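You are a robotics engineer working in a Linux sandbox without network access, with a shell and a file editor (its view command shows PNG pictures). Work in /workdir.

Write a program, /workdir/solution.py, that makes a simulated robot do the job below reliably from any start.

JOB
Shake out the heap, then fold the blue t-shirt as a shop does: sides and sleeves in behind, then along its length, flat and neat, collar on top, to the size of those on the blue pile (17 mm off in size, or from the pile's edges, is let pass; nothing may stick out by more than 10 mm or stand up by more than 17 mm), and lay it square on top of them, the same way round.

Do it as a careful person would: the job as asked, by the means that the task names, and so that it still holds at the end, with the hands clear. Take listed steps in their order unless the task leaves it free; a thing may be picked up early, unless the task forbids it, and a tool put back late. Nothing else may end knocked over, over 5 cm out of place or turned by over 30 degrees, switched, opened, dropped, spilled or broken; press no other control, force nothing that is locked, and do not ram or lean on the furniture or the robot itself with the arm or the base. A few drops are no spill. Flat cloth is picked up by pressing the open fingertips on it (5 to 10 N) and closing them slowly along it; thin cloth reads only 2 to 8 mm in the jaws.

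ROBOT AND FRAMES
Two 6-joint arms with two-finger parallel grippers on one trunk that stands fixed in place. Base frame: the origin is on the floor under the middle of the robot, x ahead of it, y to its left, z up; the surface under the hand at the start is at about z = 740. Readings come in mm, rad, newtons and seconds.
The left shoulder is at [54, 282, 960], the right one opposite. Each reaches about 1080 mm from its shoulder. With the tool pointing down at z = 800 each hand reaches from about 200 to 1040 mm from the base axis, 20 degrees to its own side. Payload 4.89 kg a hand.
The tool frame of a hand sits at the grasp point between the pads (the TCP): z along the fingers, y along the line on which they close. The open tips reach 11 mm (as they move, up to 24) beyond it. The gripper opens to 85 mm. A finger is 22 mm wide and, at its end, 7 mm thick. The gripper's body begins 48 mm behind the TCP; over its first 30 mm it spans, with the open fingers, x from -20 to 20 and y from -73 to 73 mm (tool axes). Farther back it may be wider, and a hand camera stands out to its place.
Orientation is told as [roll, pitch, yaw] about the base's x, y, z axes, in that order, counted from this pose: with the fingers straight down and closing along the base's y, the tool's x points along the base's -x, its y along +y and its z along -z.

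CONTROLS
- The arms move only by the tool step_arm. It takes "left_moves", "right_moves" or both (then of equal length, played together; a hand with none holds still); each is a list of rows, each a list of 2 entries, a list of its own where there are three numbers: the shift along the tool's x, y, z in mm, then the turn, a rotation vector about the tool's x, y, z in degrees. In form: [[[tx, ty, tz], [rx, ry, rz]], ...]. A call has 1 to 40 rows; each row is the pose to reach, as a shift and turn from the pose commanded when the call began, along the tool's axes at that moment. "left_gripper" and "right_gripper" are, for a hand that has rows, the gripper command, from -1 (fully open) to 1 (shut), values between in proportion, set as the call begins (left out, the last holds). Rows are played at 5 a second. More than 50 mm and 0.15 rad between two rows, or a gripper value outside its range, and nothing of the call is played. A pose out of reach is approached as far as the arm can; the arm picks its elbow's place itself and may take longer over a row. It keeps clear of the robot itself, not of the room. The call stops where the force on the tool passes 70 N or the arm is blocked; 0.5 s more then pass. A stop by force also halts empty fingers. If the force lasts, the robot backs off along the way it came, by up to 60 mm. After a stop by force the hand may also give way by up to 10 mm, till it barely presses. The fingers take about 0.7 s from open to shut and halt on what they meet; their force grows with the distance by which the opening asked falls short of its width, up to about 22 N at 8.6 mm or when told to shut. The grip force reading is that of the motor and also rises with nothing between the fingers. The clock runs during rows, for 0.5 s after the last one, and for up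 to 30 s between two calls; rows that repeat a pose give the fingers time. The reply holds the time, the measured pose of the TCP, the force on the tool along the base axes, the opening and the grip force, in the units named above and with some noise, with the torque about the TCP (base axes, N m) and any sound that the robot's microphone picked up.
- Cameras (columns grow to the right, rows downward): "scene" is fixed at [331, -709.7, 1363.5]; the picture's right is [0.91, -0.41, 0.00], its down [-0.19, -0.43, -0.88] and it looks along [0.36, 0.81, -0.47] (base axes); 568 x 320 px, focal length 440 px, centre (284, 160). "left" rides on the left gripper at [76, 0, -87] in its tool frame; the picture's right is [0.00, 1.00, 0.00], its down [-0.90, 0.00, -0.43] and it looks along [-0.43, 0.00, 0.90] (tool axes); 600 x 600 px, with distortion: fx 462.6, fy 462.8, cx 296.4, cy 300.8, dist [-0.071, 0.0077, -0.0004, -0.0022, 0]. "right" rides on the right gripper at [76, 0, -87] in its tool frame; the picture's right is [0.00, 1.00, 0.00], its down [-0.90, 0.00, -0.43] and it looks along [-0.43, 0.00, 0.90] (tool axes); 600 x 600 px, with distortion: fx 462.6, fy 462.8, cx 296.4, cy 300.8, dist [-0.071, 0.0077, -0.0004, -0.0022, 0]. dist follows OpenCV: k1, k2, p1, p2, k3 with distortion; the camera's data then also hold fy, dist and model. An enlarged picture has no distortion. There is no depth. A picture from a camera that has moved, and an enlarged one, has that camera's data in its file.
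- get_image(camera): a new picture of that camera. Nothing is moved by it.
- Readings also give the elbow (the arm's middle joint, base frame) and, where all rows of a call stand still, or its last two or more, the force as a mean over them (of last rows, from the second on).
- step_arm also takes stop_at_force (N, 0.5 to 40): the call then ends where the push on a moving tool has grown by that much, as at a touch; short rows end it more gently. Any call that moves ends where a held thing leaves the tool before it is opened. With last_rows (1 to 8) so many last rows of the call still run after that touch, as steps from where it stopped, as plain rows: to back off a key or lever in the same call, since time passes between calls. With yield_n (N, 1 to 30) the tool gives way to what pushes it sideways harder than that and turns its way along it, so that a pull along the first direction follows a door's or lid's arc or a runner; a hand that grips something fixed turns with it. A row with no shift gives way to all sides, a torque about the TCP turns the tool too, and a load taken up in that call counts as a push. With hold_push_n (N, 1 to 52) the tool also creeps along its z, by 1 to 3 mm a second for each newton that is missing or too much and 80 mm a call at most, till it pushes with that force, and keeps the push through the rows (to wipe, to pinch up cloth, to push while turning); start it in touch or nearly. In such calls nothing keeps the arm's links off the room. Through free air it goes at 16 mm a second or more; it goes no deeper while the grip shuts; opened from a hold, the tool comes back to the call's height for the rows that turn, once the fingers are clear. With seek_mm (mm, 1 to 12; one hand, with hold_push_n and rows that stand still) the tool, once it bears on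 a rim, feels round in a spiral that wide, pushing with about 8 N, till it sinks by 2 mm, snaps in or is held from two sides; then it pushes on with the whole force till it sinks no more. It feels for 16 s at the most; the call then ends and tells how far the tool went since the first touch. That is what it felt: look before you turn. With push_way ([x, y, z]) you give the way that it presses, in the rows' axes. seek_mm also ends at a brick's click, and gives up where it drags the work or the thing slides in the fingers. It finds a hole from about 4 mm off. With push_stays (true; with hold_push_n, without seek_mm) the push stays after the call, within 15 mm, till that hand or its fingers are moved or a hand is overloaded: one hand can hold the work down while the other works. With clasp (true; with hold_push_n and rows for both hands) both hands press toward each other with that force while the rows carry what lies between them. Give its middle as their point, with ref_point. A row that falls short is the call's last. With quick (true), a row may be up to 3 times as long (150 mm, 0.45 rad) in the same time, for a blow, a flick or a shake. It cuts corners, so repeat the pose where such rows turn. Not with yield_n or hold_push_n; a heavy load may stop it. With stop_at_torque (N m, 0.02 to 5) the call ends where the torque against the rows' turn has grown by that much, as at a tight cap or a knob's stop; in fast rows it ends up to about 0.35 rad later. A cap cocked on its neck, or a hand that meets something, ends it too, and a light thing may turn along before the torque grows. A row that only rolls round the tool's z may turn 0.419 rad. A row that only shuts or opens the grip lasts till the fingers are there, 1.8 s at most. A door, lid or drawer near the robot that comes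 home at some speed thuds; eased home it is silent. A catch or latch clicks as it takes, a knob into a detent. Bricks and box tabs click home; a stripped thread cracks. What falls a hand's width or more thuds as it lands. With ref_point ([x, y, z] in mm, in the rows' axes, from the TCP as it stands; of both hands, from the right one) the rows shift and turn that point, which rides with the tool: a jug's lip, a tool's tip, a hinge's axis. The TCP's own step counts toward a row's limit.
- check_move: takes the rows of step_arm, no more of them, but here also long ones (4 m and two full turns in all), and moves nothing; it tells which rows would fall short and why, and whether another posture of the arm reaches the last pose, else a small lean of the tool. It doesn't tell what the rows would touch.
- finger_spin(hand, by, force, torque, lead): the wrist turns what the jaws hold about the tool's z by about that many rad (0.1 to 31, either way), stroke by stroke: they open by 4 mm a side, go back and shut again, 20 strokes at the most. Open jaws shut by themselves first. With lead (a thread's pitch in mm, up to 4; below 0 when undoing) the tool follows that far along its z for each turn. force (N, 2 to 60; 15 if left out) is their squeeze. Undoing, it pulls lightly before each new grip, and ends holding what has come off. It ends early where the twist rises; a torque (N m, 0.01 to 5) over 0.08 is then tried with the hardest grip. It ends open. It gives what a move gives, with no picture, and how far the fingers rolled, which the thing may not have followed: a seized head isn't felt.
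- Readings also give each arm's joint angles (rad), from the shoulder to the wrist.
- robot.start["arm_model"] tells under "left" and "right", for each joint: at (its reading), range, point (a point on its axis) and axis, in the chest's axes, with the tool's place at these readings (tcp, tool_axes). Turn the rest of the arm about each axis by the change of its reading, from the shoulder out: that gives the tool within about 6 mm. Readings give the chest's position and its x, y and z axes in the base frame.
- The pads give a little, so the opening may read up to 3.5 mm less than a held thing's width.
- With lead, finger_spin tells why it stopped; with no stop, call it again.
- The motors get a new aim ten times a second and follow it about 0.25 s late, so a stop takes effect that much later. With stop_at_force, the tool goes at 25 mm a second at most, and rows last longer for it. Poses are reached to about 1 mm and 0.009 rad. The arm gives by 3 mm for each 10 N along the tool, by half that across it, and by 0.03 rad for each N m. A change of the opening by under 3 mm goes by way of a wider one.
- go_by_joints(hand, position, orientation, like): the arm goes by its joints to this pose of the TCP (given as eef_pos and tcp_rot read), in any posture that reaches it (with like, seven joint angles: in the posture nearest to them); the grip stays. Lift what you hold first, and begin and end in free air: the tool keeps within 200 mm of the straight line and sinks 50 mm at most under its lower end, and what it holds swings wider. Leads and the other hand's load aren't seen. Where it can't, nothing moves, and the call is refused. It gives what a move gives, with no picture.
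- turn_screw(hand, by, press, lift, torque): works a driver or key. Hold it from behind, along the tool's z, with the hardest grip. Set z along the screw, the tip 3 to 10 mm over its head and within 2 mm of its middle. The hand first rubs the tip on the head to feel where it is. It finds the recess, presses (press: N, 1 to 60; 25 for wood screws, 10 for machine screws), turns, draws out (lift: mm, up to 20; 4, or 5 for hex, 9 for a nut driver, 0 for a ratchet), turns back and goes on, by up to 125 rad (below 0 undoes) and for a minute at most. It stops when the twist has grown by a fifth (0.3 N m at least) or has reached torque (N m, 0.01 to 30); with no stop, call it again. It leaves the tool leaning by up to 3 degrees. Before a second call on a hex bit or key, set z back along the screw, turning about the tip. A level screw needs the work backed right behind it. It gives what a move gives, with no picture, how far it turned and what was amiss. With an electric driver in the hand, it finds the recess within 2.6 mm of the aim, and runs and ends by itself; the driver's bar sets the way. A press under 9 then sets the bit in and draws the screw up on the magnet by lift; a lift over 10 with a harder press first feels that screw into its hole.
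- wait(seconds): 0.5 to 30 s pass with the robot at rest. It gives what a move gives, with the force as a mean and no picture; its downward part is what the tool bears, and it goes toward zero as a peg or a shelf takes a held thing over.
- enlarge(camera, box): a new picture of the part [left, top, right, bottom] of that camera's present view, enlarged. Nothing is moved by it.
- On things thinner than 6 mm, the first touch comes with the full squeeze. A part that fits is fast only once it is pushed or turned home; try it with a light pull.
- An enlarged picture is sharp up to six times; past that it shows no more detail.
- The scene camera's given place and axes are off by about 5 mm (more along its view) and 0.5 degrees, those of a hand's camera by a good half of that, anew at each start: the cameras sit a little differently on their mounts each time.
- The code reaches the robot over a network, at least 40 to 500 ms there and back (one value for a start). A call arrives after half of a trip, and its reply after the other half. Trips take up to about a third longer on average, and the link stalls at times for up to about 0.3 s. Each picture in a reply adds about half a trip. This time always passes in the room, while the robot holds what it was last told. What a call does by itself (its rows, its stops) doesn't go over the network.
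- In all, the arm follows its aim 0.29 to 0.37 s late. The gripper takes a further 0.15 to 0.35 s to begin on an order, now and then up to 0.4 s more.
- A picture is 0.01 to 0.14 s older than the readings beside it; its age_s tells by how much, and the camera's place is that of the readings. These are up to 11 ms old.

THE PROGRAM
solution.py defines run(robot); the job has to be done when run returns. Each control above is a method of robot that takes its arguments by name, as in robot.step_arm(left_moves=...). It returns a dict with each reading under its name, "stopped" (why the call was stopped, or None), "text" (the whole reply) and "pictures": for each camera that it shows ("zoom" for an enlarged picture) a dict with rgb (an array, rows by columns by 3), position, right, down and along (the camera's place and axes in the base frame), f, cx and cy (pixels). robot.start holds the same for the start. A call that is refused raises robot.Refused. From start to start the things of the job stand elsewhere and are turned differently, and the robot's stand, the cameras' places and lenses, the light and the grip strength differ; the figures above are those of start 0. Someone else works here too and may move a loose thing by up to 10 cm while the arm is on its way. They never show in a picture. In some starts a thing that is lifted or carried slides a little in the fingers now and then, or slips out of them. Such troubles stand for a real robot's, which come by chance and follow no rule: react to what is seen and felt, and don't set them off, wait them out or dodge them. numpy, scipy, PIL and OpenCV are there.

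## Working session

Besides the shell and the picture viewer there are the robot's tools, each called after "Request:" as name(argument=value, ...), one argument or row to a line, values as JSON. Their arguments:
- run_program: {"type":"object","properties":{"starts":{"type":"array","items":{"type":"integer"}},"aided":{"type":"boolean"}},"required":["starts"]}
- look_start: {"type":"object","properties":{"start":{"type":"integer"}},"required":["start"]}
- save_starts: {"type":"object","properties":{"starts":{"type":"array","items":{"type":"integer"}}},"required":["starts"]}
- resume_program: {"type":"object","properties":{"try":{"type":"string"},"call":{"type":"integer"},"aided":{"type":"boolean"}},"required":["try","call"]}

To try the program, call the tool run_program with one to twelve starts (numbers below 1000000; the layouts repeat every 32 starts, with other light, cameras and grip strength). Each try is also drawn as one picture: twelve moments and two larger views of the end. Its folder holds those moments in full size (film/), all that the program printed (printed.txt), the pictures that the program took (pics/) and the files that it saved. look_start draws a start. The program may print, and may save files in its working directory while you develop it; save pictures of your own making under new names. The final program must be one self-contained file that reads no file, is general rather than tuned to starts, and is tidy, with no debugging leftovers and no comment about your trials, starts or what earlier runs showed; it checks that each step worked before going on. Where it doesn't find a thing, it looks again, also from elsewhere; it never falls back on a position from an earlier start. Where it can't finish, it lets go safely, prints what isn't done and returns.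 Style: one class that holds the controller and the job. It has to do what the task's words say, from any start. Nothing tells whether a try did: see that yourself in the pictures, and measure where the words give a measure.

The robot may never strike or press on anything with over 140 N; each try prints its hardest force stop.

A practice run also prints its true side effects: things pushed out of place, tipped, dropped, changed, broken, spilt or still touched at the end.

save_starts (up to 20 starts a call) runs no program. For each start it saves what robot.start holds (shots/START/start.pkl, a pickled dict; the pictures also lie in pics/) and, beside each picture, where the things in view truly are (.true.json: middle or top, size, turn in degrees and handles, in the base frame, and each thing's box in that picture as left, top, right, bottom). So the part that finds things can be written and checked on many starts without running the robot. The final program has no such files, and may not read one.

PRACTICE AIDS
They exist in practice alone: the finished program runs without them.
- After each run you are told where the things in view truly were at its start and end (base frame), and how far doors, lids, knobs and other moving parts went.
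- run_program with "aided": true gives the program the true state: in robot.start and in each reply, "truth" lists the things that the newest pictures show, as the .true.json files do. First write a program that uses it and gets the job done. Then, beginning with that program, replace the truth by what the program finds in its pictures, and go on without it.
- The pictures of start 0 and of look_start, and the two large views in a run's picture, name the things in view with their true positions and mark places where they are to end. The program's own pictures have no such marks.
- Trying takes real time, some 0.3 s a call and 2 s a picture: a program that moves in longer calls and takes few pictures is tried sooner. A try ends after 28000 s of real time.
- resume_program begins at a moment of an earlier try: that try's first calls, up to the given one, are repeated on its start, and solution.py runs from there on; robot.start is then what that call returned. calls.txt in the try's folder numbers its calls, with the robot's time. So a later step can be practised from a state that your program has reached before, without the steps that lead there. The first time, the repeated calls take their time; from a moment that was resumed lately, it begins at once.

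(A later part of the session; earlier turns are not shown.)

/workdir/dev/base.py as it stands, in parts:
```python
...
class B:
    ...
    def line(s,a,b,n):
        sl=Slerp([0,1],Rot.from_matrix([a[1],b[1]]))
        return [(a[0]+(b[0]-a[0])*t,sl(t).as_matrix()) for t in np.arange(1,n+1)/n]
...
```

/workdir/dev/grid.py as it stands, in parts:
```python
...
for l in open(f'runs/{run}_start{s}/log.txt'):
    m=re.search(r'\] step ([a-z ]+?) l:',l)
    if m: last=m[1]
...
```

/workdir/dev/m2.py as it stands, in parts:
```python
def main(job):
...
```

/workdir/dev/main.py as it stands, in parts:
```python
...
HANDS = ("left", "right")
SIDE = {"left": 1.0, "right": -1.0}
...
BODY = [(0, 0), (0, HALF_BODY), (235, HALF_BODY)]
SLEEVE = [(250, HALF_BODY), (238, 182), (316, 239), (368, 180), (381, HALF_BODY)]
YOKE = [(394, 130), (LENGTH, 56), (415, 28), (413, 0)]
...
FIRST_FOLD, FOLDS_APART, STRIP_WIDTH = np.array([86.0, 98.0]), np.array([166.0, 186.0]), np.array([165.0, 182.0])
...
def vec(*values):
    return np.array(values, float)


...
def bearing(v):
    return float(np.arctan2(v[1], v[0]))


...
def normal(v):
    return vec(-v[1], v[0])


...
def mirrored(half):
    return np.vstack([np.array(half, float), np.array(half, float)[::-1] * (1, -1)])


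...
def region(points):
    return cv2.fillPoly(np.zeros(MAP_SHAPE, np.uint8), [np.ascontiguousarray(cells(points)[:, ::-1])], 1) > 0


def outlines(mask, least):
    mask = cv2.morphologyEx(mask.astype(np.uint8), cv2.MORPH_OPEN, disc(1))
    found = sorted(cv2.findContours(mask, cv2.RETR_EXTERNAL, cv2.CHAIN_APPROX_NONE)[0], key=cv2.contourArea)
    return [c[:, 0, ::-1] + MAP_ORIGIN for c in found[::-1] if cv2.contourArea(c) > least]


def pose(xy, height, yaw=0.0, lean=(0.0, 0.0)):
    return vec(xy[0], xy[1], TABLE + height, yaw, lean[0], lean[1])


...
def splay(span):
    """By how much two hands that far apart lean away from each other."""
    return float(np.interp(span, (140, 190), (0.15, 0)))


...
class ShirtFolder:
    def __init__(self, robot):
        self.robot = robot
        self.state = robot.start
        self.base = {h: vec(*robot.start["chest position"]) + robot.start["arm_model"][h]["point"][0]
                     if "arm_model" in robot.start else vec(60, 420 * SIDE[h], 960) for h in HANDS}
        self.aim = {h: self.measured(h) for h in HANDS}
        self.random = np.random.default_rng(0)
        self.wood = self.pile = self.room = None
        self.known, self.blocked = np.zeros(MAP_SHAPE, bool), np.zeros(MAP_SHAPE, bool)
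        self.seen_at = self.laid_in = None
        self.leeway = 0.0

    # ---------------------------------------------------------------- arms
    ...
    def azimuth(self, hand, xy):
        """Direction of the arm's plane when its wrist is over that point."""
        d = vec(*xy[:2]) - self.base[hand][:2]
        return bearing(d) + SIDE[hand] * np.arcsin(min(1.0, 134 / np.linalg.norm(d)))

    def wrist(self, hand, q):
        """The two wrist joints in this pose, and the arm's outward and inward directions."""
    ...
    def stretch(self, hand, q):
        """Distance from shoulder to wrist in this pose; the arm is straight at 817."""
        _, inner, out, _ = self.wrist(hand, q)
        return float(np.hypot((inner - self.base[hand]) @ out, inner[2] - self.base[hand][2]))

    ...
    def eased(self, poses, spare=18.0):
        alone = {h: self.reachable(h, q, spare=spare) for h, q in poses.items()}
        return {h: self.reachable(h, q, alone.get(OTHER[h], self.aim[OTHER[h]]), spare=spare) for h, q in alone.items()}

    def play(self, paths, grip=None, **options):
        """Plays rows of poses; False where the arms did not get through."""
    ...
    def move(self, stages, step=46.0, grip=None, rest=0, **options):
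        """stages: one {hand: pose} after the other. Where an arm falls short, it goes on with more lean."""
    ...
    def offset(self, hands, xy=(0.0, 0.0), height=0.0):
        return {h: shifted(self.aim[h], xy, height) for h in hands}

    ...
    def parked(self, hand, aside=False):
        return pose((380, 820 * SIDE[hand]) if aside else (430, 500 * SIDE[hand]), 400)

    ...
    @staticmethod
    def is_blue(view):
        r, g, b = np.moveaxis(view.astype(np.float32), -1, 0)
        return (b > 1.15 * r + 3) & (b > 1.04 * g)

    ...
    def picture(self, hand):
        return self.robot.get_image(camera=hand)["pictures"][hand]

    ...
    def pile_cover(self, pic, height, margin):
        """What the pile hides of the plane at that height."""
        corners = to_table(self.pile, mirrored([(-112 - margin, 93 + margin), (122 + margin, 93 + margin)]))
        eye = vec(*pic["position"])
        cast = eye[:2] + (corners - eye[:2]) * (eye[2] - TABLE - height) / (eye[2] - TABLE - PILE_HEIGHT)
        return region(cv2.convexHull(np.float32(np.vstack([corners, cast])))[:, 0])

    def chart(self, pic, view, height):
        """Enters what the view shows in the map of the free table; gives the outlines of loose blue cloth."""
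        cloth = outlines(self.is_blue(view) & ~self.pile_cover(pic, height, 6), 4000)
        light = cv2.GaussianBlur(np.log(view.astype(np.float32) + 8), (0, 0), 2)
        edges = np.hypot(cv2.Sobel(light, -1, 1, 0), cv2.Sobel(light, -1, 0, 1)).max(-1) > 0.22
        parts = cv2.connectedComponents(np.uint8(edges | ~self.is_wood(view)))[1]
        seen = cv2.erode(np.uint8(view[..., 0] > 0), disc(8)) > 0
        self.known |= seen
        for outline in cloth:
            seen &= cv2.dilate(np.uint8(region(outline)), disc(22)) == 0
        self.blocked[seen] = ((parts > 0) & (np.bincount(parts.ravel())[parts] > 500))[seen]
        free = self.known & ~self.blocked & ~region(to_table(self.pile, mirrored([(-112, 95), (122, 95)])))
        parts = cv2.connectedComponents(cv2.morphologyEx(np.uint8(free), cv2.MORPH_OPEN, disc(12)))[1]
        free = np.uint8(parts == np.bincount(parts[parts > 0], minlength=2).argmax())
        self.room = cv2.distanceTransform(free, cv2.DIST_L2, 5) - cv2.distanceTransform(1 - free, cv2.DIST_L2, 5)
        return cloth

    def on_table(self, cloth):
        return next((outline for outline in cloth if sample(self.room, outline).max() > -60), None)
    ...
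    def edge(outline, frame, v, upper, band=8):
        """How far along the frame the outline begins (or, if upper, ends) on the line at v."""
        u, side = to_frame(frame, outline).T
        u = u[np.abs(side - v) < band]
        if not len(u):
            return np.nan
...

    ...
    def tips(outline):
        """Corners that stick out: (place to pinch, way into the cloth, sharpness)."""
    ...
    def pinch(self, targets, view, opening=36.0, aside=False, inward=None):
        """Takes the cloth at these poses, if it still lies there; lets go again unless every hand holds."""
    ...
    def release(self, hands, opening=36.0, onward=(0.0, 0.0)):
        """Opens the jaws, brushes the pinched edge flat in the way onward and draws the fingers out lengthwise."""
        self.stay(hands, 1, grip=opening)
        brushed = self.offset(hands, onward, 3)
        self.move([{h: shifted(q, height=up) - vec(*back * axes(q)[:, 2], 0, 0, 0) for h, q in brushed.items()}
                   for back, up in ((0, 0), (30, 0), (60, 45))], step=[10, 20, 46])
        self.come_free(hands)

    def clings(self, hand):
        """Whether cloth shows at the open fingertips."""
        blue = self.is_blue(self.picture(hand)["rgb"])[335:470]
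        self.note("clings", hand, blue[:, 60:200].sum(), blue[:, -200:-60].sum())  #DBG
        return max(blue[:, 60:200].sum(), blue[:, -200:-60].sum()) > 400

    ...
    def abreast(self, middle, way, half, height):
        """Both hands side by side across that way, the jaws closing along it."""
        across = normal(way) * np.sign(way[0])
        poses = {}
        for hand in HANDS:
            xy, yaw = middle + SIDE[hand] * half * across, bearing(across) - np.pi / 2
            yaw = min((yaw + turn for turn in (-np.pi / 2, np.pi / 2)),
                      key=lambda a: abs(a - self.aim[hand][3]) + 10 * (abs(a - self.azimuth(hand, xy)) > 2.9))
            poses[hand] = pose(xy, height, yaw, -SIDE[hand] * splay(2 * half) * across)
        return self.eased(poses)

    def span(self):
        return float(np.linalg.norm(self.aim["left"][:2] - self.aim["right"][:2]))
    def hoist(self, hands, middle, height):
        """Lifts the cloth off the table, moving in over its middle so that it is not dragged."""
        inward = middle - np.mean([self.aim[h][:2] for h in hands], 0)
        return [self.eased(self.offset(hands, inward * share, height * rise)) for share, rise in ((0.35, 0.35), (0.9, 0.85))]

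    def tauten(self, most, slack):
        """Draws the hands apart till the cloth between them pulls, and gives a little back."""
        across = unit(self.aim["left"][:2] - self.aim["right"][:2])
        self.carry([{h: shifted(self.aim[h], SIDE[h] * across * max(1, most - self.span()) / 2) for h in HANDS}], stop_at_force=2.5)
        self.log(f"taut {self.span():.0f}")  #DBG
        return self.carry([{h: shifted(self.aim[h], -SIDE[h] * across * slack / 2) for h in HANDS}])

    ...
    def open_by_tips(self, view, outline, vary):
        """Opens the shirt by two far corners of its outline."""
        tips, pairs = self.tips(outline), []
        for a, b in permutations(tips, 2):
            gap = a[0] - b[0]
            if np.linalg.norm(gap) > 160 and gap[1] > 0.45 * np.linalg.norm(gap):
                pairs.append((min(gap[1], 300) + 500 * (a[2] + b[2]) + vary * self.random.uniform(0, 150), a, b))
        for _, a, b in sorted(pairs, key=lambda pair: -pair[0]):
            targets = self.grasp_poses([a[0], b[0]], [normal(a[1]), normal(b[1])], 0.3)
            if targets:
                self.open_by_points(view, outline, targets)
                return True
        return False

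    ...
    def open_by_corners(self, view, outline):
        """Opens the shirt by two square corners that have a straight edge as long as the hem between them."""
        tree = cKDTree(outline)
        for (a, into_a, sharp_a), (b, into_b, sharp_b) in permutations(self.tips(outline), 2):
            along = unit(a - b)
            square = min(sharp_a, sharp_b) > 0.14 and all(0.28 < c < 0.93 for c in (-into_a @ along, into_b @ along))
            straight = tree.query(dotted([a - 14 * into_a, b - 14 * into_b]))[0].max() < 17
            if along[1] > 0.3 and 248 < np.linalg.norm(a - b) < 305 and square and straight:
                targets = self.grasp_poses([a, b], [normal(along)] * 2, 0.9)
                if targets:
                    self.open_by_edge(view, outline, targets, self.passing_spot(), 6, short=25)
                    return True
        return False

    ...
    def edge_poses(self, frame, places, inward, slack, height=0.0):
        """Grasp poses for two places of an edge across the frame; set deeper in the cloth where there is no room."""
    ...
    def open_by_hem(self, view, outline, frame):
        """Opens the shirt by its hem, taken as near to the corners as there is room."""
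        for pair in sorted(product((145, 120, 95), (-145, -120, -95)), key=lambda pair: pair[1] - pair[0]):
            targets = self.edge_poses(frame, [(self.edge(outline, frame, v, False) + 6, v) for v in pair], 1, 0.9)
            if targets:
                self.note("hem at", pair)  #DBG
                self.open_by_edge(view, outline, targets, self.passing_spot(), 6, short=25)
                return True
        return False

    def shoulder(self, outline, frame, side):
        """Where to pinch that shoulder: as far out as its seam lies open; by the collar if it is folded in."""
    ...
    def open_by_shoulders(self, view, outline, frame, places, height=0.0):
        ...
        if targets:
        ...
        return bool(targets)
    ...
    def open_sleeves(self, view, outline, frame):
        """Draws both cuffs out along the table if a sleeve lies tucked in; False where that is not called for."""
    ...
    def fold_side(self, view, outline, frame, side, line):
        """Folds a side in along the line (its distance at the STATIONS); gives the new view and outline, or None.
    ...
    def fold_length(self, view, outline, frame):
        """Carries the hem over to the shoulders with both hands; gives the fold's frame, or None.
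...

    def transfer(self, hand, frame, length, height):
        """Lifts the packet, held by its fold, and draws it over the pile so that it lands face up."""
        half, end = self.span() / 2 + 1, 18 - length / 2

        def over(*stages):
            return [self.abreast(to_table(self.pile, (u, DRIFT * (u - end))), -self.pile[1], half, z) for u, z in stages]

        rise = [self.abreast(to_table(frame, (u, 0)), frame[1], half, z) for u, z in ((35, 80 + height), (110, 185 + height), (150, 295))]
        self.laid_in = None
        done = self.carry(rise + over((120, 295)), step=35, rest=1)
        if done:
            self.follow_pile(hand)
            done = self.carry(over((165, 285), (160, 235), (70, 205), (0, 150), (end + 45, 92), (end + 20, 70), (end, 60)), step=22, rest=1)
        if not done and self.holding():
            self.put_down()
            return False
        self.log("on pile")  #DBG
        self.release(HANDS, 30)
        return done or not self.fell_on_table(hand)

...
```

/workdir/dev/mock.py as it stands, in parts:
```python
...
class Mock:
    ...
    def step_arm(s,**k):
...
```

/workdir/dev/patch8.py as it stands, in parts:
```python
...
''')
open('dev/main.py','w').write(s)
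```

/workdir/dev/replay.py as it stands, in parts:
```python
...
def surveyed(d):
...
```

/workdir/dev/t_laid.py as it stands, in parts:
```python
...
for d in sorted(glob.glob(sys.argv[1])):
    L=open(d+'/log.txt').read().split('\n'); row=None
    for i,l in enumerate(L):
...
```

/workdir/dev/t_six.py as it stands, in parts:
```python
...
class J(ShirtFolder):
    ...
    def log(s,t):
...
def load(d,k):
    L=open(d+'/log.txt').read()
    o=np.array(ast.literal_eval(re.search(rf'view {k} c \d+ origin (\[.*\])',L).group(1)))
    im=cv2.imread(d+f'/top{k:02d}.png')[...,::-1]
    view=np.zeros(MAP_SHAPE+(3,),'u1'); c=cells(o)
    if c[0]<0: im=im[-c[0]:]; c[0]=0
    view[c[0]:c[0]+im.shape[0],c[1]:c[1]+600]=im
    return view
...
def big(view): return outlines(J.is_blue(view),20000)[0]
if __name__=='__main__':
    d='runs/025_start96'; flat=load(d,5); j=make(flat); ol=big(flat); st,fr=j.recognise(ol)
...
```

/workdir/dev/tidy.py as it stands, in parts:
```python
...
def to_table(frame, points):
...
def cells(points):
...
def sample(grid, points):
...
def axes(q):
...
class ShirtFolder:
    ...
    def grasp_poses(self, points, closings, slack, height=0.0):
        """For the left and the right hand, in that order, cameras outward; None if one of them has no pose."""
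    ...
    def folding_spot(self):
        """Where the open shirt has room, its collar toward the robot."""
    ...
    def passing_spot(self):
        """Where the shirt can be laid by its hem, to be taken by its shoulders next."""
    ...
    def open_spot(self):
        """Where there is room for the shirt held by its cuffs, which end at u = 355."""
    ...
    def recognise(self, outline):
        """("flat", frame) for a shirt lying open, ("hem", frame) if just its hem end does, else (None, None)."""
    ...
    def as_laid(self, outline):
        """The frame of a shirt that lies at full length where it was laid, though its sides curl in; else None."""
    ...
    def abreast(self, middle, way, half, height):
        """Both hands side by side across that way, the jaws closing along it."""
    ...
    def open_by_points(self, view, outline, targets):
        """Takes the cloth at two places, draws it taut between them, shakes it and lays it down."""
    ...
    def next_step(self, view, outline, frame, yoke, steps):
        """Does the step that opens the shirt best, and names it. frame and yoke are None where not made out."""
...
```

View /workdir/view/m.png

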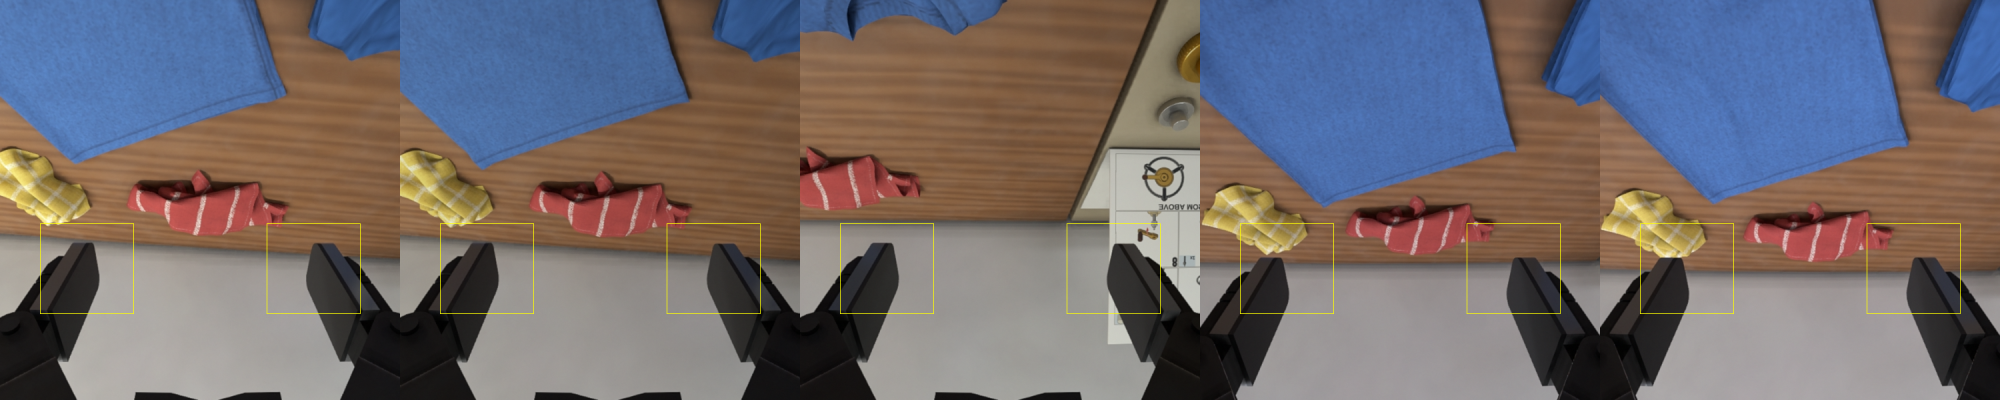

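```bash
cd /workdir && cat > dev/t_flip.py <<'EOF'
from replay import *
for s in sys.argv[1:]:
    j,view,ol=surveyed(f'runs/030_start{s}')
    out=[]
    for name,spot,way,level,hang,half in (('cuffs',j.open_spot(),1,355,325,230),('hem',j.passing_spot(),-1,6,413,156),('shoulders',j.folding_spot(),1,380,374,156)):
        w=spot[1]*way; end=to_table(spot,(level,0)); j.aim['right'][3]=1.6; j.aim['left'][3]=-1.4
        ys=[j.abreast(end-w*d,w,half,100)['right'][3] for d in (hang+40,hang/2,0)]
        out.append((name,np.round(ys,2).tolist()))
    print(s,out)
EOF
python3 dev/t_flip.py 17 16 19 24 26 27 23; sed -i "s/top=re.findall(r'RESULT true top (\\\\S+)',L)\[-1\]/top=(['?']+re.findall(r'RESULT true top (\\\\S+)',L))[-1]/" dev/t_height.py; sed -n 12,40p dev/t_height.py; python3 dev/t_height.py 030 16 17 18 20 21 22 24 25 27
```

```text
17 [('cuffs', [1.57, 1.57, 1.57]), ('hem', [1.78, 1.78, 1.78]), ('shoulders', [1.92, 1.92, 1.92])]
16 [('cuffs', [1.5, 1.5, 1.5]), ('hem', [-1.57, 1.57, 1.57]), ('shoulders', [1.85, 1.85, 1.85])]
19 [('cuffs', [1.57, 1.57, 1.57]), ('hem', [-1.22, 1.92, 1.92]), ('shoulders', [1.99, 1.99, -1.15])]
24 [('cuffs', [1.57, 1.57, 1.57]), ('hem', [1.43, 1.43, 1.43]), ('shoulders', [1.99, 1.99, -1.15])]
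26 [('cuffs', [-1.57, 1.57, 1.57]), ('hem', [-1.29, 1.85, 1.85]), ('shoulders', [1.99, 1.99, -1.15])]
27 [('cuffs', [1.5, 1.5, 1.5]), ('hem', [1.78, 1.78, 1.78]), ('shoulders', [1.92, 1.92, 1.92])]
23 [('cuffs', [1.43, 1.43, 1.43]), ('hem', [1.78, 1.78, 1.78]), ('shoulders', [1.92, 1.92, 1.92])]
    hs=np.arange(36,90,1.); sc=[]
    def hp(p):
        g=np.log(p['rgb'].astype('f4').mean(-1)+5); return cv2.GaussianBlur(g,(0,0),0.9)-cv2.GaussianBlur(g,(0,0),4)
    a0,b0=hp(A),hp(B)
    for h in hs:
        X=np.dstack([P,np.full(u.shape,740+h)]).astype('f4')
        a,b=(cv2.remap(g,*J.project(p,X),cv2.INTER_LINEAR) for g,p in((a0,A),(b0,B)))
        G=lambda x:cv2.GaussianBlur(x,(0,0),6)
        sc.append(cv2.GaussianBlur(G(a*b)/np.sqrt(G(a*a)*G(b*b)+1e-12),(0,0),3))
    sc=np.array(sc); H=hs[sc.argmax(0)]-41
    col=cv2.applyColorMap(np.uint8(np.clip(H/45*255,0,255)),cv2.COLORMAP_TURBO); col[sc.max(0)<0.25]=0
    X=np.dstack([P,np.full(u.shape,800.)]).astype('f4'); im=cv2.remap(A['rgb'],*J.project(A,X),cv2.INTER_LINEAR)[...,::-1].copy()
    top=(['?']+re.findall(r'RESULT true top (\S+)',L))[-1]
    cv2.putText(im,f'{s} top {top}',(3,14),0,0.5,(0,255,255),1); ims.append(np.vstack([im,col]))
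    ok=(abs(u)<100)&(abs(w)<80)&(sc.max(0)>0.3); print(s,top,np.percentile(H[ok],[5,25,50,75,95]),ok.mean().round(2))
cv2.imwrite('view/m.png',np.hstack(ims))
16 ? [ 4. 15. 19. 22. 28.] 0.49
17 ? [23. 31. 33. 36. 41.] 0.49
18 ? [12. 23. 27. 30. 33.] 0.49
20 ? [ 8. 19. 21. 25. 31.] 0.49
21 ? [10. 21. 23. 25. 29.] 0.49
22 ? [11. 19. 21. 24. 30.] 0.49
24 ? [19. 30. 32. 34. 37.] 0.49
25 ? [ 5.5 16.  18.  21.  24. ] 0.49
27 ? [ 8. 17. 18. 20. 24.] 0.49
```

View /workdir/view/m.png

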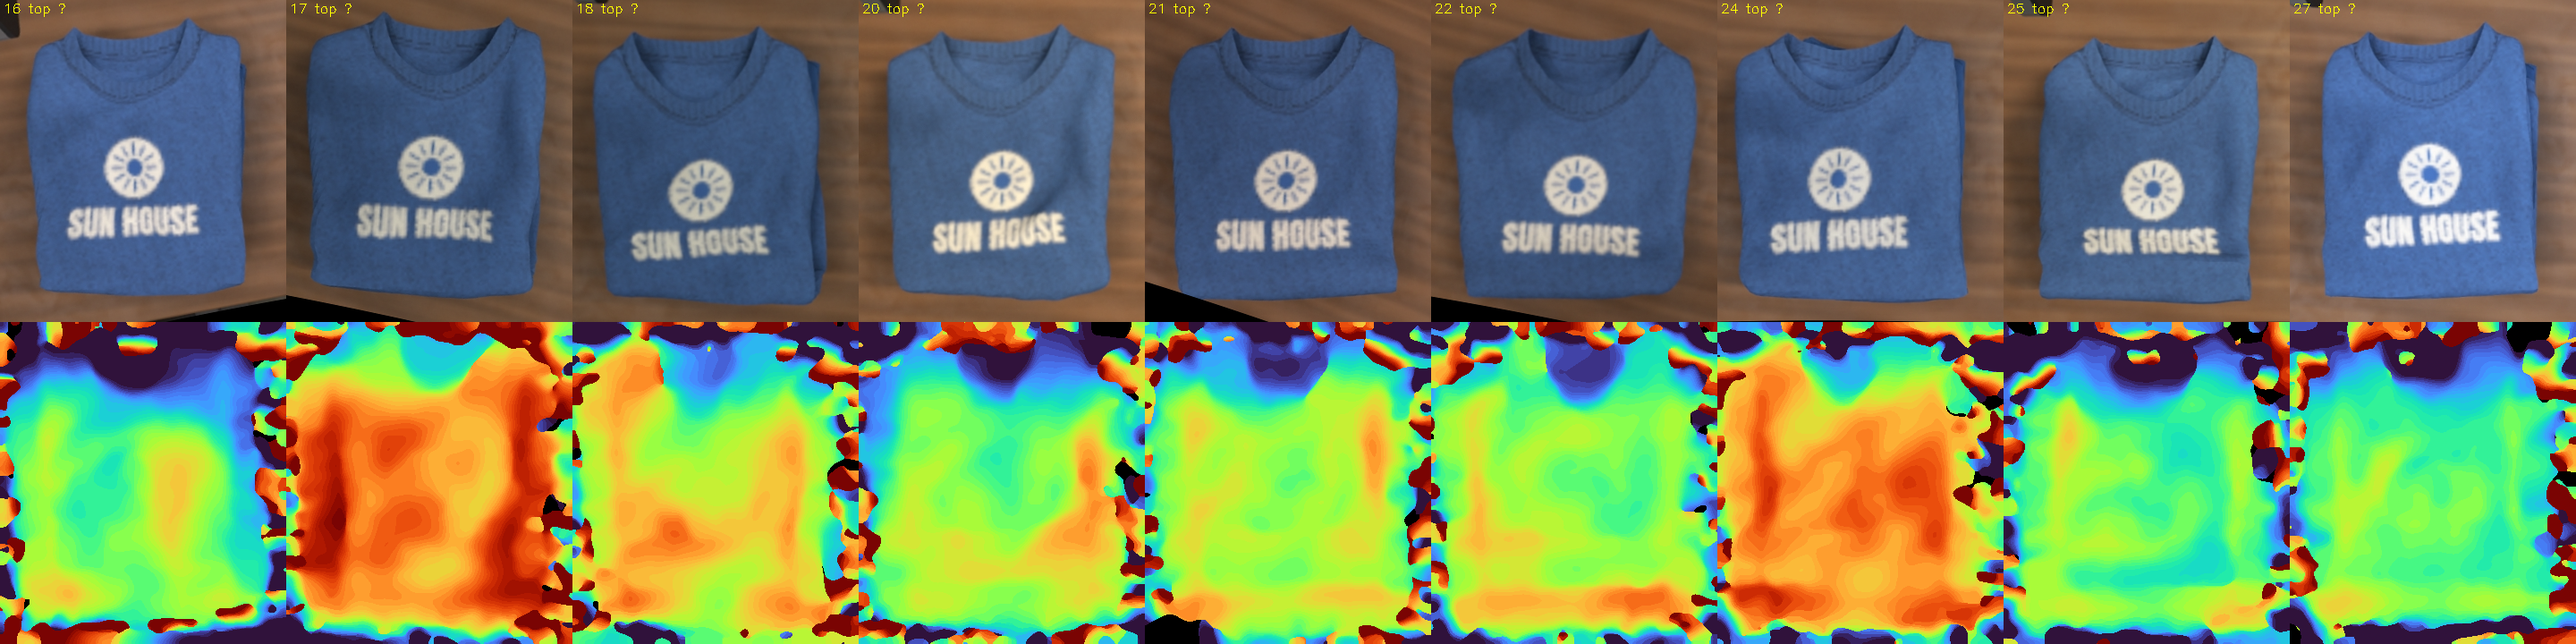

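```bash
cd /workdir && cat > dev/patch9.py <<'EOF'
s=open('dev/main_v9.py').read()
def rep(a,b,n=1):
    global s
    assert s.count(a)==n,(s.count(a),a)
    s=s.replace(a,b)
def between(a,b,new):
    global s
    i=s.index(a); j=s.index(b,i); s=s[:i]+new+s[j:]
between('''        """Both hands side by side across''','''        return self.eased(poses)

    def span''','''        """Both hands side by side across that way, the jaws closing along it as nearly as the wrists allow."""
        across = normal(way) * np.sign(way[0])
        poses = {}
        for hand in HANDS:
            xy = middle + SIDE[hand] * half * across
            yaw = min(bearing(across), bearing(across) - np.pi, key=lambda a: abs(a - self.aim[hand][3]))
            yaw = np.clip(yaw, *self.azimuth(hand, xy) + vec(-2.9, 2.9))
            poses[hand] = pose(xy, height, yaw, -SIDE[hand] * splay(2 * half) * across)
''')
rep('''    def is_blue(view):
        r, g, b = np.moveaxis(view.astype(np.float32), -1, 0)
        return (b > 1.15 * r + 3) & (b > 1.04 * g)''','''    def is_blue(view, depth=1.15):
        r, g, b = np.moveaxis(view.astype(np.float32), -1, 0)
        return (b > depth * r + 3) & (b > 1.04 * g)''')
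rep('''self.is_blue(self.picture(hand)["rgb"])[335:470]''','''self.is_blue(self.picture(hand)["rgb"][335:470], depth=1.5)''')
rep('''        cloth = outlines(self.is_blue(view) & ~self.pile_cover(pic, height, 6), 4000)
''','''        cloth = outlines(self.is_blue(view) & ~self.pile_cover(pic, height, 6), 100)
''')
rep('''        return cloth

    def on_table''','''        return [outline for outline in cloth if cv2.contourArea(np.float32(outline)) > 4000]

    def on_table''')
between('''        inward = middle - np.mean([self.aim[h][:2] for h in hands], 0)''','''    def tauten''','''        inward = middle - np.mean([self.aim[h][:2] for h in hands], 0)
        for far in (1, 0.6, 0.3, 0):
            stages = [self.eased(self.offset(hands, inward * far * share, height * rise)) for share, rise in ((0.35, 0.35), (0.9, 0.85))]
            if all(self.stretch(h, q) < 800 for h, q in stages[-1].items()):
                break
        return stages

''')
rep('''        self.leeway = 0.0
''','''        self.let_go_at = np.zeros((1, 2))
        self.leeway = 0.0
''')
rep('''        brushed = self.offset(hands, onward, 3)
''','''        self.let_go_at = np.array([self.aim[h][:2] for h in hands])
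        brushed = self.offset(hands, onward, 3)
''')
between('''        """Opens the shirt by two far corners''','''        for _, a, b in sorted(pairs''','''        """Opens the shirt by two far and sharp corners of its outline, if possible not the two it was last held by."""
        pairs = []
        for a, b in permutations(self.tips(outline), 2):
            gap = a[0] - b[0]
            if np.linalg.norm(gap) > 160 and gap[1] > 0.45 * np.linalg.norm(gap):
                again = cKDTree(self.let_go_at).query([a[0], b[0]])[0].max() < 70
                worth = min(gap[1], 300) + 500 * (a[2] + b[2]) - 100 * (min(a[2], b[2]) < 0.14) - 280 * again
                pairs.append((worth + vary * self.random.uniform(0, 100), a, b))
''')
rep("if along[1] > 0.3 and 248","if along[1] > 0.25 and 248")
rep('''            targets = self.edge_poses(frame, [(self.edge(outline, frame, v, False) + 6, v) for v in pair], 1, 0.9)
            if targets:
''','''            places = [(self.edge(outline, frame, v, False) + 6, v) for v in pair]
            targets = all(u < 45 for u, _ in places) and self.edge_poses(frame, places, 1, 0.9)
            if targets:
''')
open('dev/main.py','w').write(s)
EOF
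python3 dev/patch9.py && python3 dev/t_flip.py 16 19 26 && cat > dev/t_reach.py <<'EOF'
from replay import *
def poly(fr,pts):
    m=region(to_table(fr,pts)); return outlines(m,1000)[0]
def check(d,dx=0,dy=0):
    j,view,ol=surveyed(d)
    sh=lambda a,fill:cv2.warpAffine(np.float32(a),np.float32([[1,0,dy],[0,1,dx]]),a.shape[::-1],borderValue=fill)
    j.room=sh(j.room,-100); j.pile=(j.pile[0]+(dx,dy),j.pile[1]); j.note=lambda *a:None; j.come_free=lambda h:None
    worst={}; play=j.play
    def spy(paths,*a,**k):
        for h,p in paths.items():
            for q in p:
                outer=j.wrist(h,q)[0]
                worst['L']=max(worst.get('L',0),np.linalg.norm(q[4:])); worst['S']=max(worst.get('S',0),j.stretch(h,q)); worst['Y']=max(worst.get('Y',0),abs(q[3]-j.azimuth(h,outer)))
        return play(paths,*a,**k)
    j.play=spy; out=[]
    def stage(name,ok):
        out.append(f"{name}:{'ok' if ok else 'NO'}"+(f"(L{worst['L']:.2f} S{worst['S']:.0f} Y{worst['Y']:.1f})" if worst and (worst['L']>0.85 or worst['S']>805 or worst['Y']>2.97) else '')); worst.clear()
        j.robot.step_arm(left_moves=[[[0,0,0],[0,0,0]]],right_moves=[[[0,0,0],[0,0,0]]],left_gripper=-1,right_gripper=-1)
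        j.play=play; j.move([{h:j.parked(h) for h in HANDS}],grip=85); j.play=spy
    full=mirrored(BODY+SLEEVE+YOKE)
    j.room0=j.room
    stage('tips',j.open_by_tips(view,ol+(dx,dy),False))
    o=j.open_spot(); fr=(to_table(o,(50,0)),o[1]); stage('hem',j.open_by_hem(view,poly(fr,mirrored(BODY+[(300,200)])),fr))
    p=j.passing_spot(); fr=(to_table(p,(25,0)),p[1]); flat=poly(fr,full)
    stage('sleeves',j.open_sleeves(view,poly(fr,mirrored(BODY+[(250,161),(245,175),(300,205),(368,175)]+YOKE)),fr))
    stage('shoulders',j.open_by_shoulders(view,flat,fr,[j.shoulder(flat,fr,s) for s in (1,-1)]))
    fr=j.folding_spot(); flat=poly(fr,full); j.find_shirt=lambda *a:(view,flat)
    stage('rehem',j.open_by_hem(view,flat,fr))
    stage('side1',j.fold_side(view,flat,fr,1,FIRST_FOLD)); stage('side2',j.fold_side(view,flat,fr,-1,FIRST_FOLD))
    strip=poly(fr,mirrored([(0,0),(0,83),(405,91),(425,56),(413,0)])); j.unfold=lambda *a:None
    j.picture=lambda h:None; j.top_view=lambda *a,**k:np.uint8(region(to_table(fr,mirrored([(200,80),(345,80)])))[...,None]*np.array([40,70,140]))
    fold=j.fold_length(view,strip,fr); stage('length',fold)
    if fold:
        j.follow_pile=lambda h:None; t=j.edge_poses(fold,[(10,66),(10,-66)],1,0.0,8)
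        stage('transfer',t and j.pinch(t,view,46) and j.transfer('right',fold,217,0))
    print(d[-3:],dx,dy,np.round(fr[0]),round(np.degrees(bearing(fr[1]))),' '.join(out),flush=True)
if __name__=='__main__':
    for a in sys.argv[1:]:
        s,dx,dy=(a.split(',')+['0','0'])[:3]; check(f'runs/030_start{s}',int(dx),int(dy))
EOF
(python3 dev/t_reach.py 17 19 26 24 & python3 dev/t_reach.py 23 27 19,50,0 26,0,-50; wait)
```

```text
16 [('cuffs', [1.5, 1.5, 1.5]), ('hem', [1.7, 1.71, 1.71]), ('shoulders', [1.85, 1.85, 1.85])]
19 [('cuffs', [1.57, 1.57, 1.57]), ('hem', [1.83, 1.92, 1.92]), ('shoulders', [1.99, 1.99, 1.96])]
26 [('cuffs', [1.55, 1.57, 1.57]), ('hem', [1.71, 1.85, 1.85]), ('shoulders', [1.99, 1.99, 1.89])]
t23 0 0 [ 780. -356.] -160 tips:ok hem:ok sleeves:ok shoulders:ok rehem:ok side1:ok side2:ok length:ok transfer:ok
t17 0 0 [ 740. -388.] -160 tips:ok hem:ok sleeves:ok shoulders:ok rehem:ok side1:ok side2:ok(L0.66 S808 Y2.1) length:ok transfer:ok
t27 0 0 [ 748. -380.] -160 tips:ok hem:ok sleeves:ok shoulders:ok rehem:ok side1:ok side2:ok(L0.66 S806 Y2.4) length:ok transfer:ok
t19 0 0 [ 732. -428.] -156 tips:ok hem:ok(L1.17 S792 Y2.9) sleeves:ok shoulders:ok rehem:ok(L1.17 S802 Y2.9) side1:ok side2:ok length:ok transfer:ok
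t19 50 0 [ 780. -428.] -156 tips:ok(L0.92 S785 Y2.7) hem:ok(L1.14 S800 Y2.9) sleeves:ok shoulders:ok rehem:ok(L1.14 S799 Y2.9) side1:ok side2:ok length:ok(L0.81 S794 Y3.0) transfer:ok
t26 0 0 [ 692. -428.] -156 tips:ok(L1.15 S787 Y2.9) hem:ok(L1.17 S800 Y2.9) sleeves:ok shoulders:ok(L0.92 S802 Y2.9) rehem:ok(L1.17 S803 Y2.9) side1:ok side2:ok(L0.70 S808 Y2.0) length:ok transfer:ok
t26 0 -50 [ 684. -452.] -156 tips:ok(L1.17 S800 Y2.9) hem:ok(L1.16 S787 Y2.9) sleeves:ok shoulders:ok(L1.17 S805 Y2.9) rehem:ok(L1.16 S800 Y2.9) side1:ok side2:ok(L0.84 S807 Y2.2) length:ok transfer:ok
t24 0 0 [ 692. -388.] -156 tips:ok(L0.96 S795 Y2.8) hem:ok(L1.16 S803 Y2.8) sleeves:ok shoulders:ok rehem:ok(L1.16 S803 Y2.8) side1:ok side2:ok length:ok transfer:ok
```

```bash
cd /workdir && cat > dev/t_first2.py <<'EOF'
from replay import *
for d in sys.argv[1:]:
    try: j,view,ol=surveyed(d)
    except Exception as e: print(d,'ERR',repr(e)); continue
    got=[]; j.note=lambda *a:None; j.open_by_points=lambda v,o,t:got.append(t); j.open_by_tips(view,ol,False)
    c=ol.mean(0); a,b=(got[0][h][:2]-c for h in HANDS)
    print(d[5:],np.round(a),np.round(b),round(np.linalg.norm(a-b)),'room',[round(float(sample(j.room,p+c))) for p in (a,b)],flush=True)
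EOF
(python3 dev/t_first2.py runs/030_start* runs/026_start13[0-5] > /tmp/a.txt & python3 dev/t_first2.py runs/027_start* runs/025_start10* > /tmp/b.txt; wait); cat /tmp/a.txt /tmp/b.txt | sed 's/  */ /g' | paste - - ; python3 - <<'EOF'
import glob,cv2,json,numpy as np
def n(f):
    b,g,r=np.moveaxis(cv2.imread(f).astype(float),-1,0); m=((b>1.5*r+3)&(b>1.04*g))[335:470]; return max(m[:,60:200].sum(),m[:,-200:-60].sum())
print([n(f) for f in sorted(glob.glob('runs/029_start160/pics/*right.png'))[-6:]])
print(max(n(f) for s in (24,27) for f in glob.glob(f'runs/030_start{s}/pics/*_left.png') if json.load(open(f[:-4]+'.json'))['along'][0]>0.7))
# how blue is the shirt itself, over all tries
rs=[]
for f in glob.glob('runs/0[23]*_start*/top02.png'):
    b,g,r=np.moveaxis(cv2.imread(f).astype(float),-1,0); m=(b>1.15*r+3)&(b>1.04*g); rs.append(np.median((b[m]-3)/r[m]))
print(len(rs),np.round(np.sort(rs)[:6],2))
EOF
```

```text
030_start16 [-91. 62.] [ 10. -94.] 186 room [85, 77]	030_start17 [-81. 79.] [ -7. -102.] 195 room [40, 104]
030_start18 [-80. 78.] [ -4. -98.] 192 room [84, 95]	030_start19 [-99. 54.] [ 20. -97.] 193 room [90, 65]
030_start20 [-78. 76.] [ -4. -96.] 187 room [60, 75]	030_start21 [-83. 73.] [ -5. -99.] 189 room [42, 118]
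030_start22 [-74. 81.] [-14. -99.] 190 room [68, 94]	030_start23 [-86. 69.] [ 3. -99.] 190 room [60, 100]
030_start24 [-71. 87.] [-14. -99.] 195 room [51, 113]	030_start25 [-71. 82.] [-18. -97.] 187 room [28, 113]
030_start26 [-93. 64.] [ 11. -96.] 191 room [69, 67]	030_start27 [-70. 83.] [-20. -98.] 189 room [28, 30]
026_start130 [-71. 82.] [-17. -97.] 187 room [34, 24]	026_start131 [-67. 88.] [-20. -97.] 192 room [45, 123]
026_start132 [-98. 53.] [ 22. -95.] 191 room [81, 64]	026_start133 [-92. 65.] [ 12. -93.] 190 room [86, 94]
026_start134 [-79. 76.] [ -7. -98.] 188 room [68, 68]	026_start135 [-79. 79.] [ -3. -97.] 192 room [72, 88]
027_start160 [-74. 83.] [ -9. -97.] 191 room [34, 108]	027_start161 [-82. 73.] [ -3. -97.] 187 room [60, 84]
027_start164 [-97. 52.] [ 22. -95.] 189 room [81, 65]	027_start165 [-93. 65.] [ 13. -95.] 192 room [89, 95]
027_start166 [-79. 77.] [ -8. -97.] 188 room [66, 69]	027_start167 [-79. 80.] [ -4. -99.] 194 room [71, 88]
027_start168 [-79. 79.] [ -6. -99.] 193 room [39, 138]	027_start169 [-62. 92.] [-21. -93.] 190 room [55, 118]
027_start170 [-89. 66.] [ 6. -97.] 189 room [70, 92]	027_start173 [-83. 76.] [ -2. -97.] 190 room [87, 72]
027_start174 [-77. 78.] [ -11. -100.] 190 room [41, 86]	027_start175 [-81. 74.] [ -1. -99.] 191 room [52, 90]
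025_start100 [-96. 53.] [ 22. -93.] 187 room [81, 66]	025_start101 [-92. 65.] [ 12. -93.] 190 room [86, 94]
025_start102 [-79. 76.] [ -8. -97.] 186 room [68, 68]	025_start103 [-79. 80.] [ -5. -99.] 193 room [71, 89]
025_start105 [-63. 93.] [-22. -95.] 192 room [57, 118]	025_start106 [-89. 66.] [ 6. -96.] 188 room [72, 93]
025_start109 [-82. 75.] [ -1. -96.] 189 room [86, 72]	
[np.int64(1641), np.int64(1631), np.int64(2976), np.int64(2953), np.int64(0), np.int64(0)]
1
75 [1.7  1.71 1.76 1.79 1.81 1.83]
```

```bash
cd /workdir && cat > dev/t_tips.py <<'EOF'
from replay import *
ims=[]
for s,ks in ((19,(2,3,5,6,10)),(23,(2,3,4,5,6,7,10,11,13,14)),(26,(3,4,5))):
    d=f'runs/030_start{s}'; j,_,_=surveyed(d); j.note=lambda *a:None; L=open(d+'/log.txt').read()
    for k in ks:
        view=load(d,k); ol=big(view); before=L[:L.index(f'view {k} c')]
        last=re.findall(r'\] step ([a-z ]+?) l:',before)[-1]
        m=re.findall(r'laid l:(\[.*?\]).*? r:(\[.*?\])',before)[-1]
        j.let_go_at=np.array([ast.literal_eval(x)[:2] for x in m],float) if last!='one tip' else np.zeros((1,2))
        got=[]; j.pinch=lambda t,*a,**k:(got.append(t),False)[1]
        state,frame=j.recognise(ol)
        if not frame and last=='hem':
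            p=j.passing_spot(); j.laid_in=(to_table(p,(25,0)),p[1]); frame=j.as_laid(ol)
        step=j.next_step(view,ol,frame,None,['none',last])
        im=view[...,::-1].copy()
        for p,inw,sh in j.tips(ol): cv2.circle(im,tuple(cells(p)[::-1].tolist()),5,(0,255,0),-1)
        for h,q in got[0].items():
            p=cells(q[:2]); y=axes(q)[:2,1]*22; cv2.line(im,tuple((p-y).astype(int)[::-1].tolist()),tuple((p+y).astype(int)[::-1].tolist()),(0,255,255) if h=='left' else (0,0,255),5)
        c=cells((ol.min(0)+ol.max(0))/2); im=cv2.resize(cv2.copyMakeBorder(im,300,300,300,300,0)[c[0]:c[0]+600,c[1]:c[1]+600],(300,300),interpolation=cv2.INTER_AREA)
        cv2.putText(im,f'{s}:{k} {last}->{step}',(3,14),0,.5,(0,255,255),1); ims.append(im)
cv2.imwrite('view/m.png',np.vstack([np.hstack(ims[i:i+6]) for i in range(0,18,6)]))
EOF
python3 dev/t_tips.py
```

```text
(no output)
```

View /workdir/view/m.png

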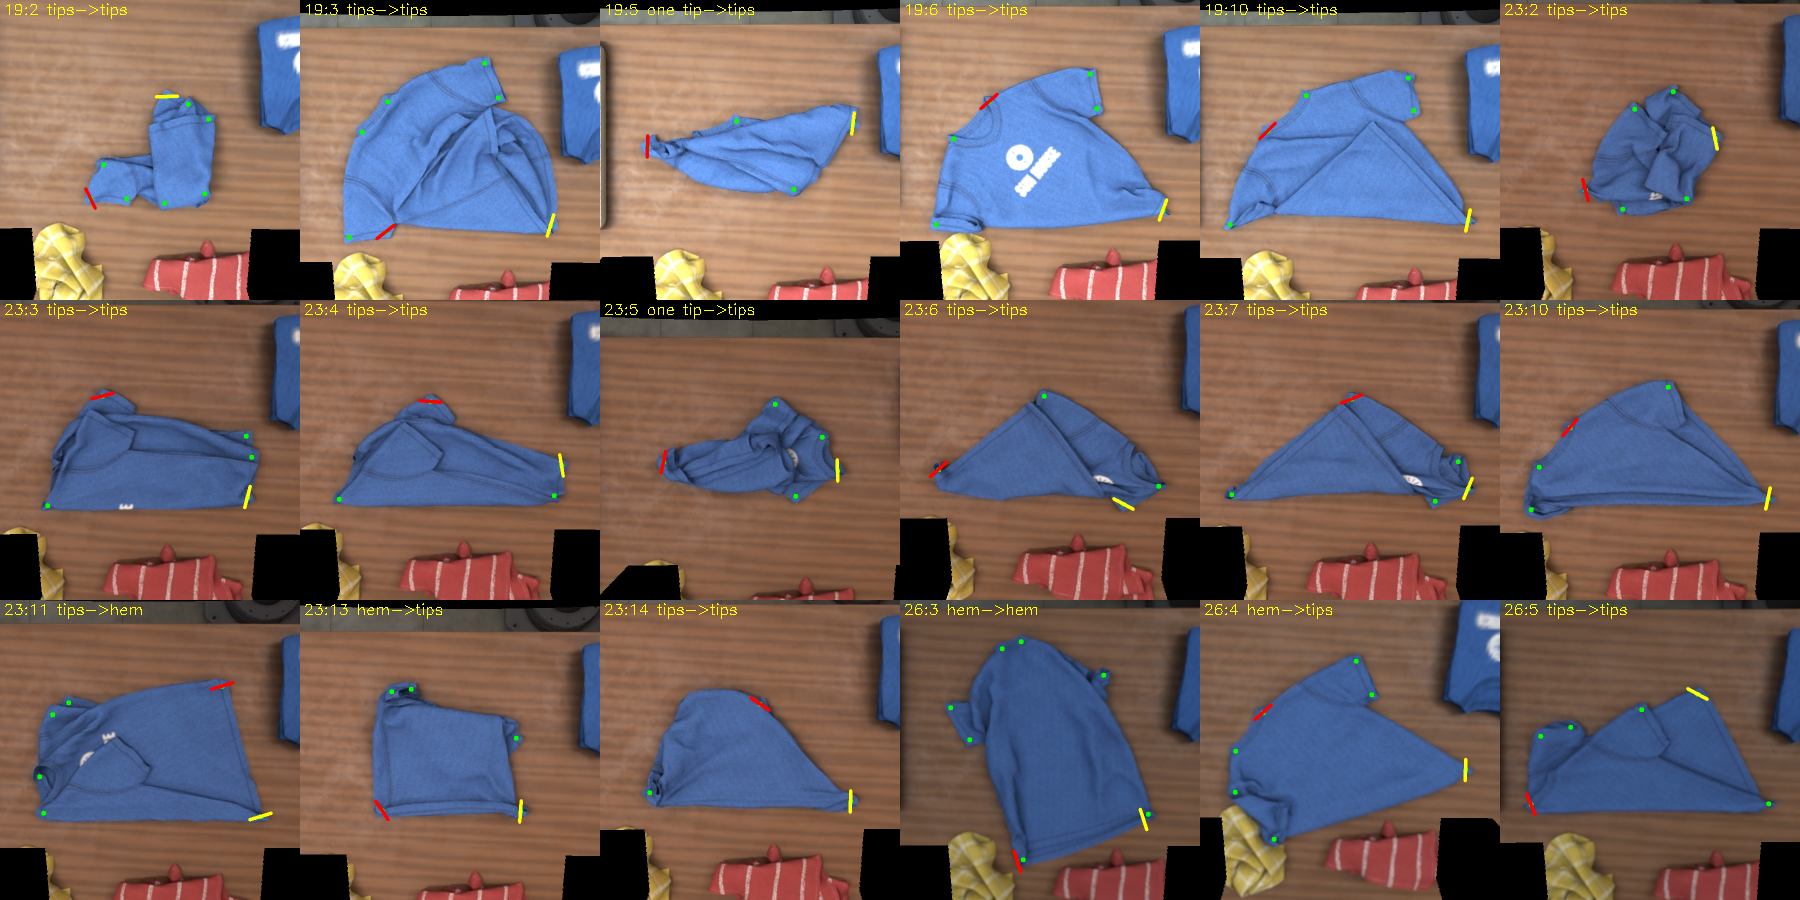

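```bash
cd /workdir && python3 - <<'EOF'
s=open('dev/patch9.py').read()
a=s.index("between('''        \"\"\"Opens the shirt by two far corners"); b=s.index('rep("if along[1] > 0.3')
s=s[:a]+'''between(\'\'\'        """Opens the shirt by two far corners\'\'\',\'\'\'            if targets:
                self.open_by_points(view, outline, targets)
                return True\'\'\',\'\'\'        """Opens the shirt by two sharp corners far apart, one of them far from where it was last held."""
        pairs = []
        for a, b in permutations(self.tips(outline), 2):
            gap = a[0] - b[0]
            if np.linalg.norm(gap) > 160 and gap[1] > 0.45 * np.linalg.norm(gap):
                fresh = cKDTree(self.let_go_at).query([a[0], b[0]])[0].max()
                worth = min(gap[1], 300) + min(fresh, 300) + 500 * (a[2] + b[2]) - 100 * (min(a[2], b[2]) < 0.14)
                pairs.append((worth + vary * self.random.uniform(0, 80), a, b))
        for (_, a, b), slack in product(sorted(pairs, key=lambda pair: -pair[0]), (0.3, 0.9)):
            targets = self.grasp_poses([a[0], b[0]], [normal(a[1]), normal(b[1])], slack)
\'\'\')
'''+s[b:]
open('dev/patch9.py','w').write(s)
EOF
python3 dev/patch9.py && (python3 dev/t_tips.py & python3 dev/t_first2.py runs/030_start* | sed 's/  */ /g' | paste - - ; wait)
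```

```text
030_start16 [-91. 62.] [ 10. -94.] 186 room [85, 77]	030_start17 [-81. 79.] [ -7. -102.] 195 room [40, 104]
030_start18 [-80. 78.] [ -4. -98.] 192 room [84, 95]	030_start19 [-99. 54.] [ 20. -97.] 193 room [90, 65]
030_start20 [-78. 76.] [ -4. -96.] 187 room [60, 75]	030_start21 [-83. 73.] [ -5. -99.] 189 room [42, 118]
030_start22 [-74. 81.] [-14. -99.] 190 room [68, 94]	030_start23 [-86. 69.] [ 3. -99.] 190 room [60, 100]
030_start24 [-71. 87.] [-14. -99.] 195 room [51, 113]	030_start25 [-71. 82.] [-18. -97.] 187 room [28, 113]
030_start26 [-93. 64.] [ 11. -96.] 191 room [69, 67]	030_start27 [-70. 83.] [-20. -98.] 189 room [28, 30]
```

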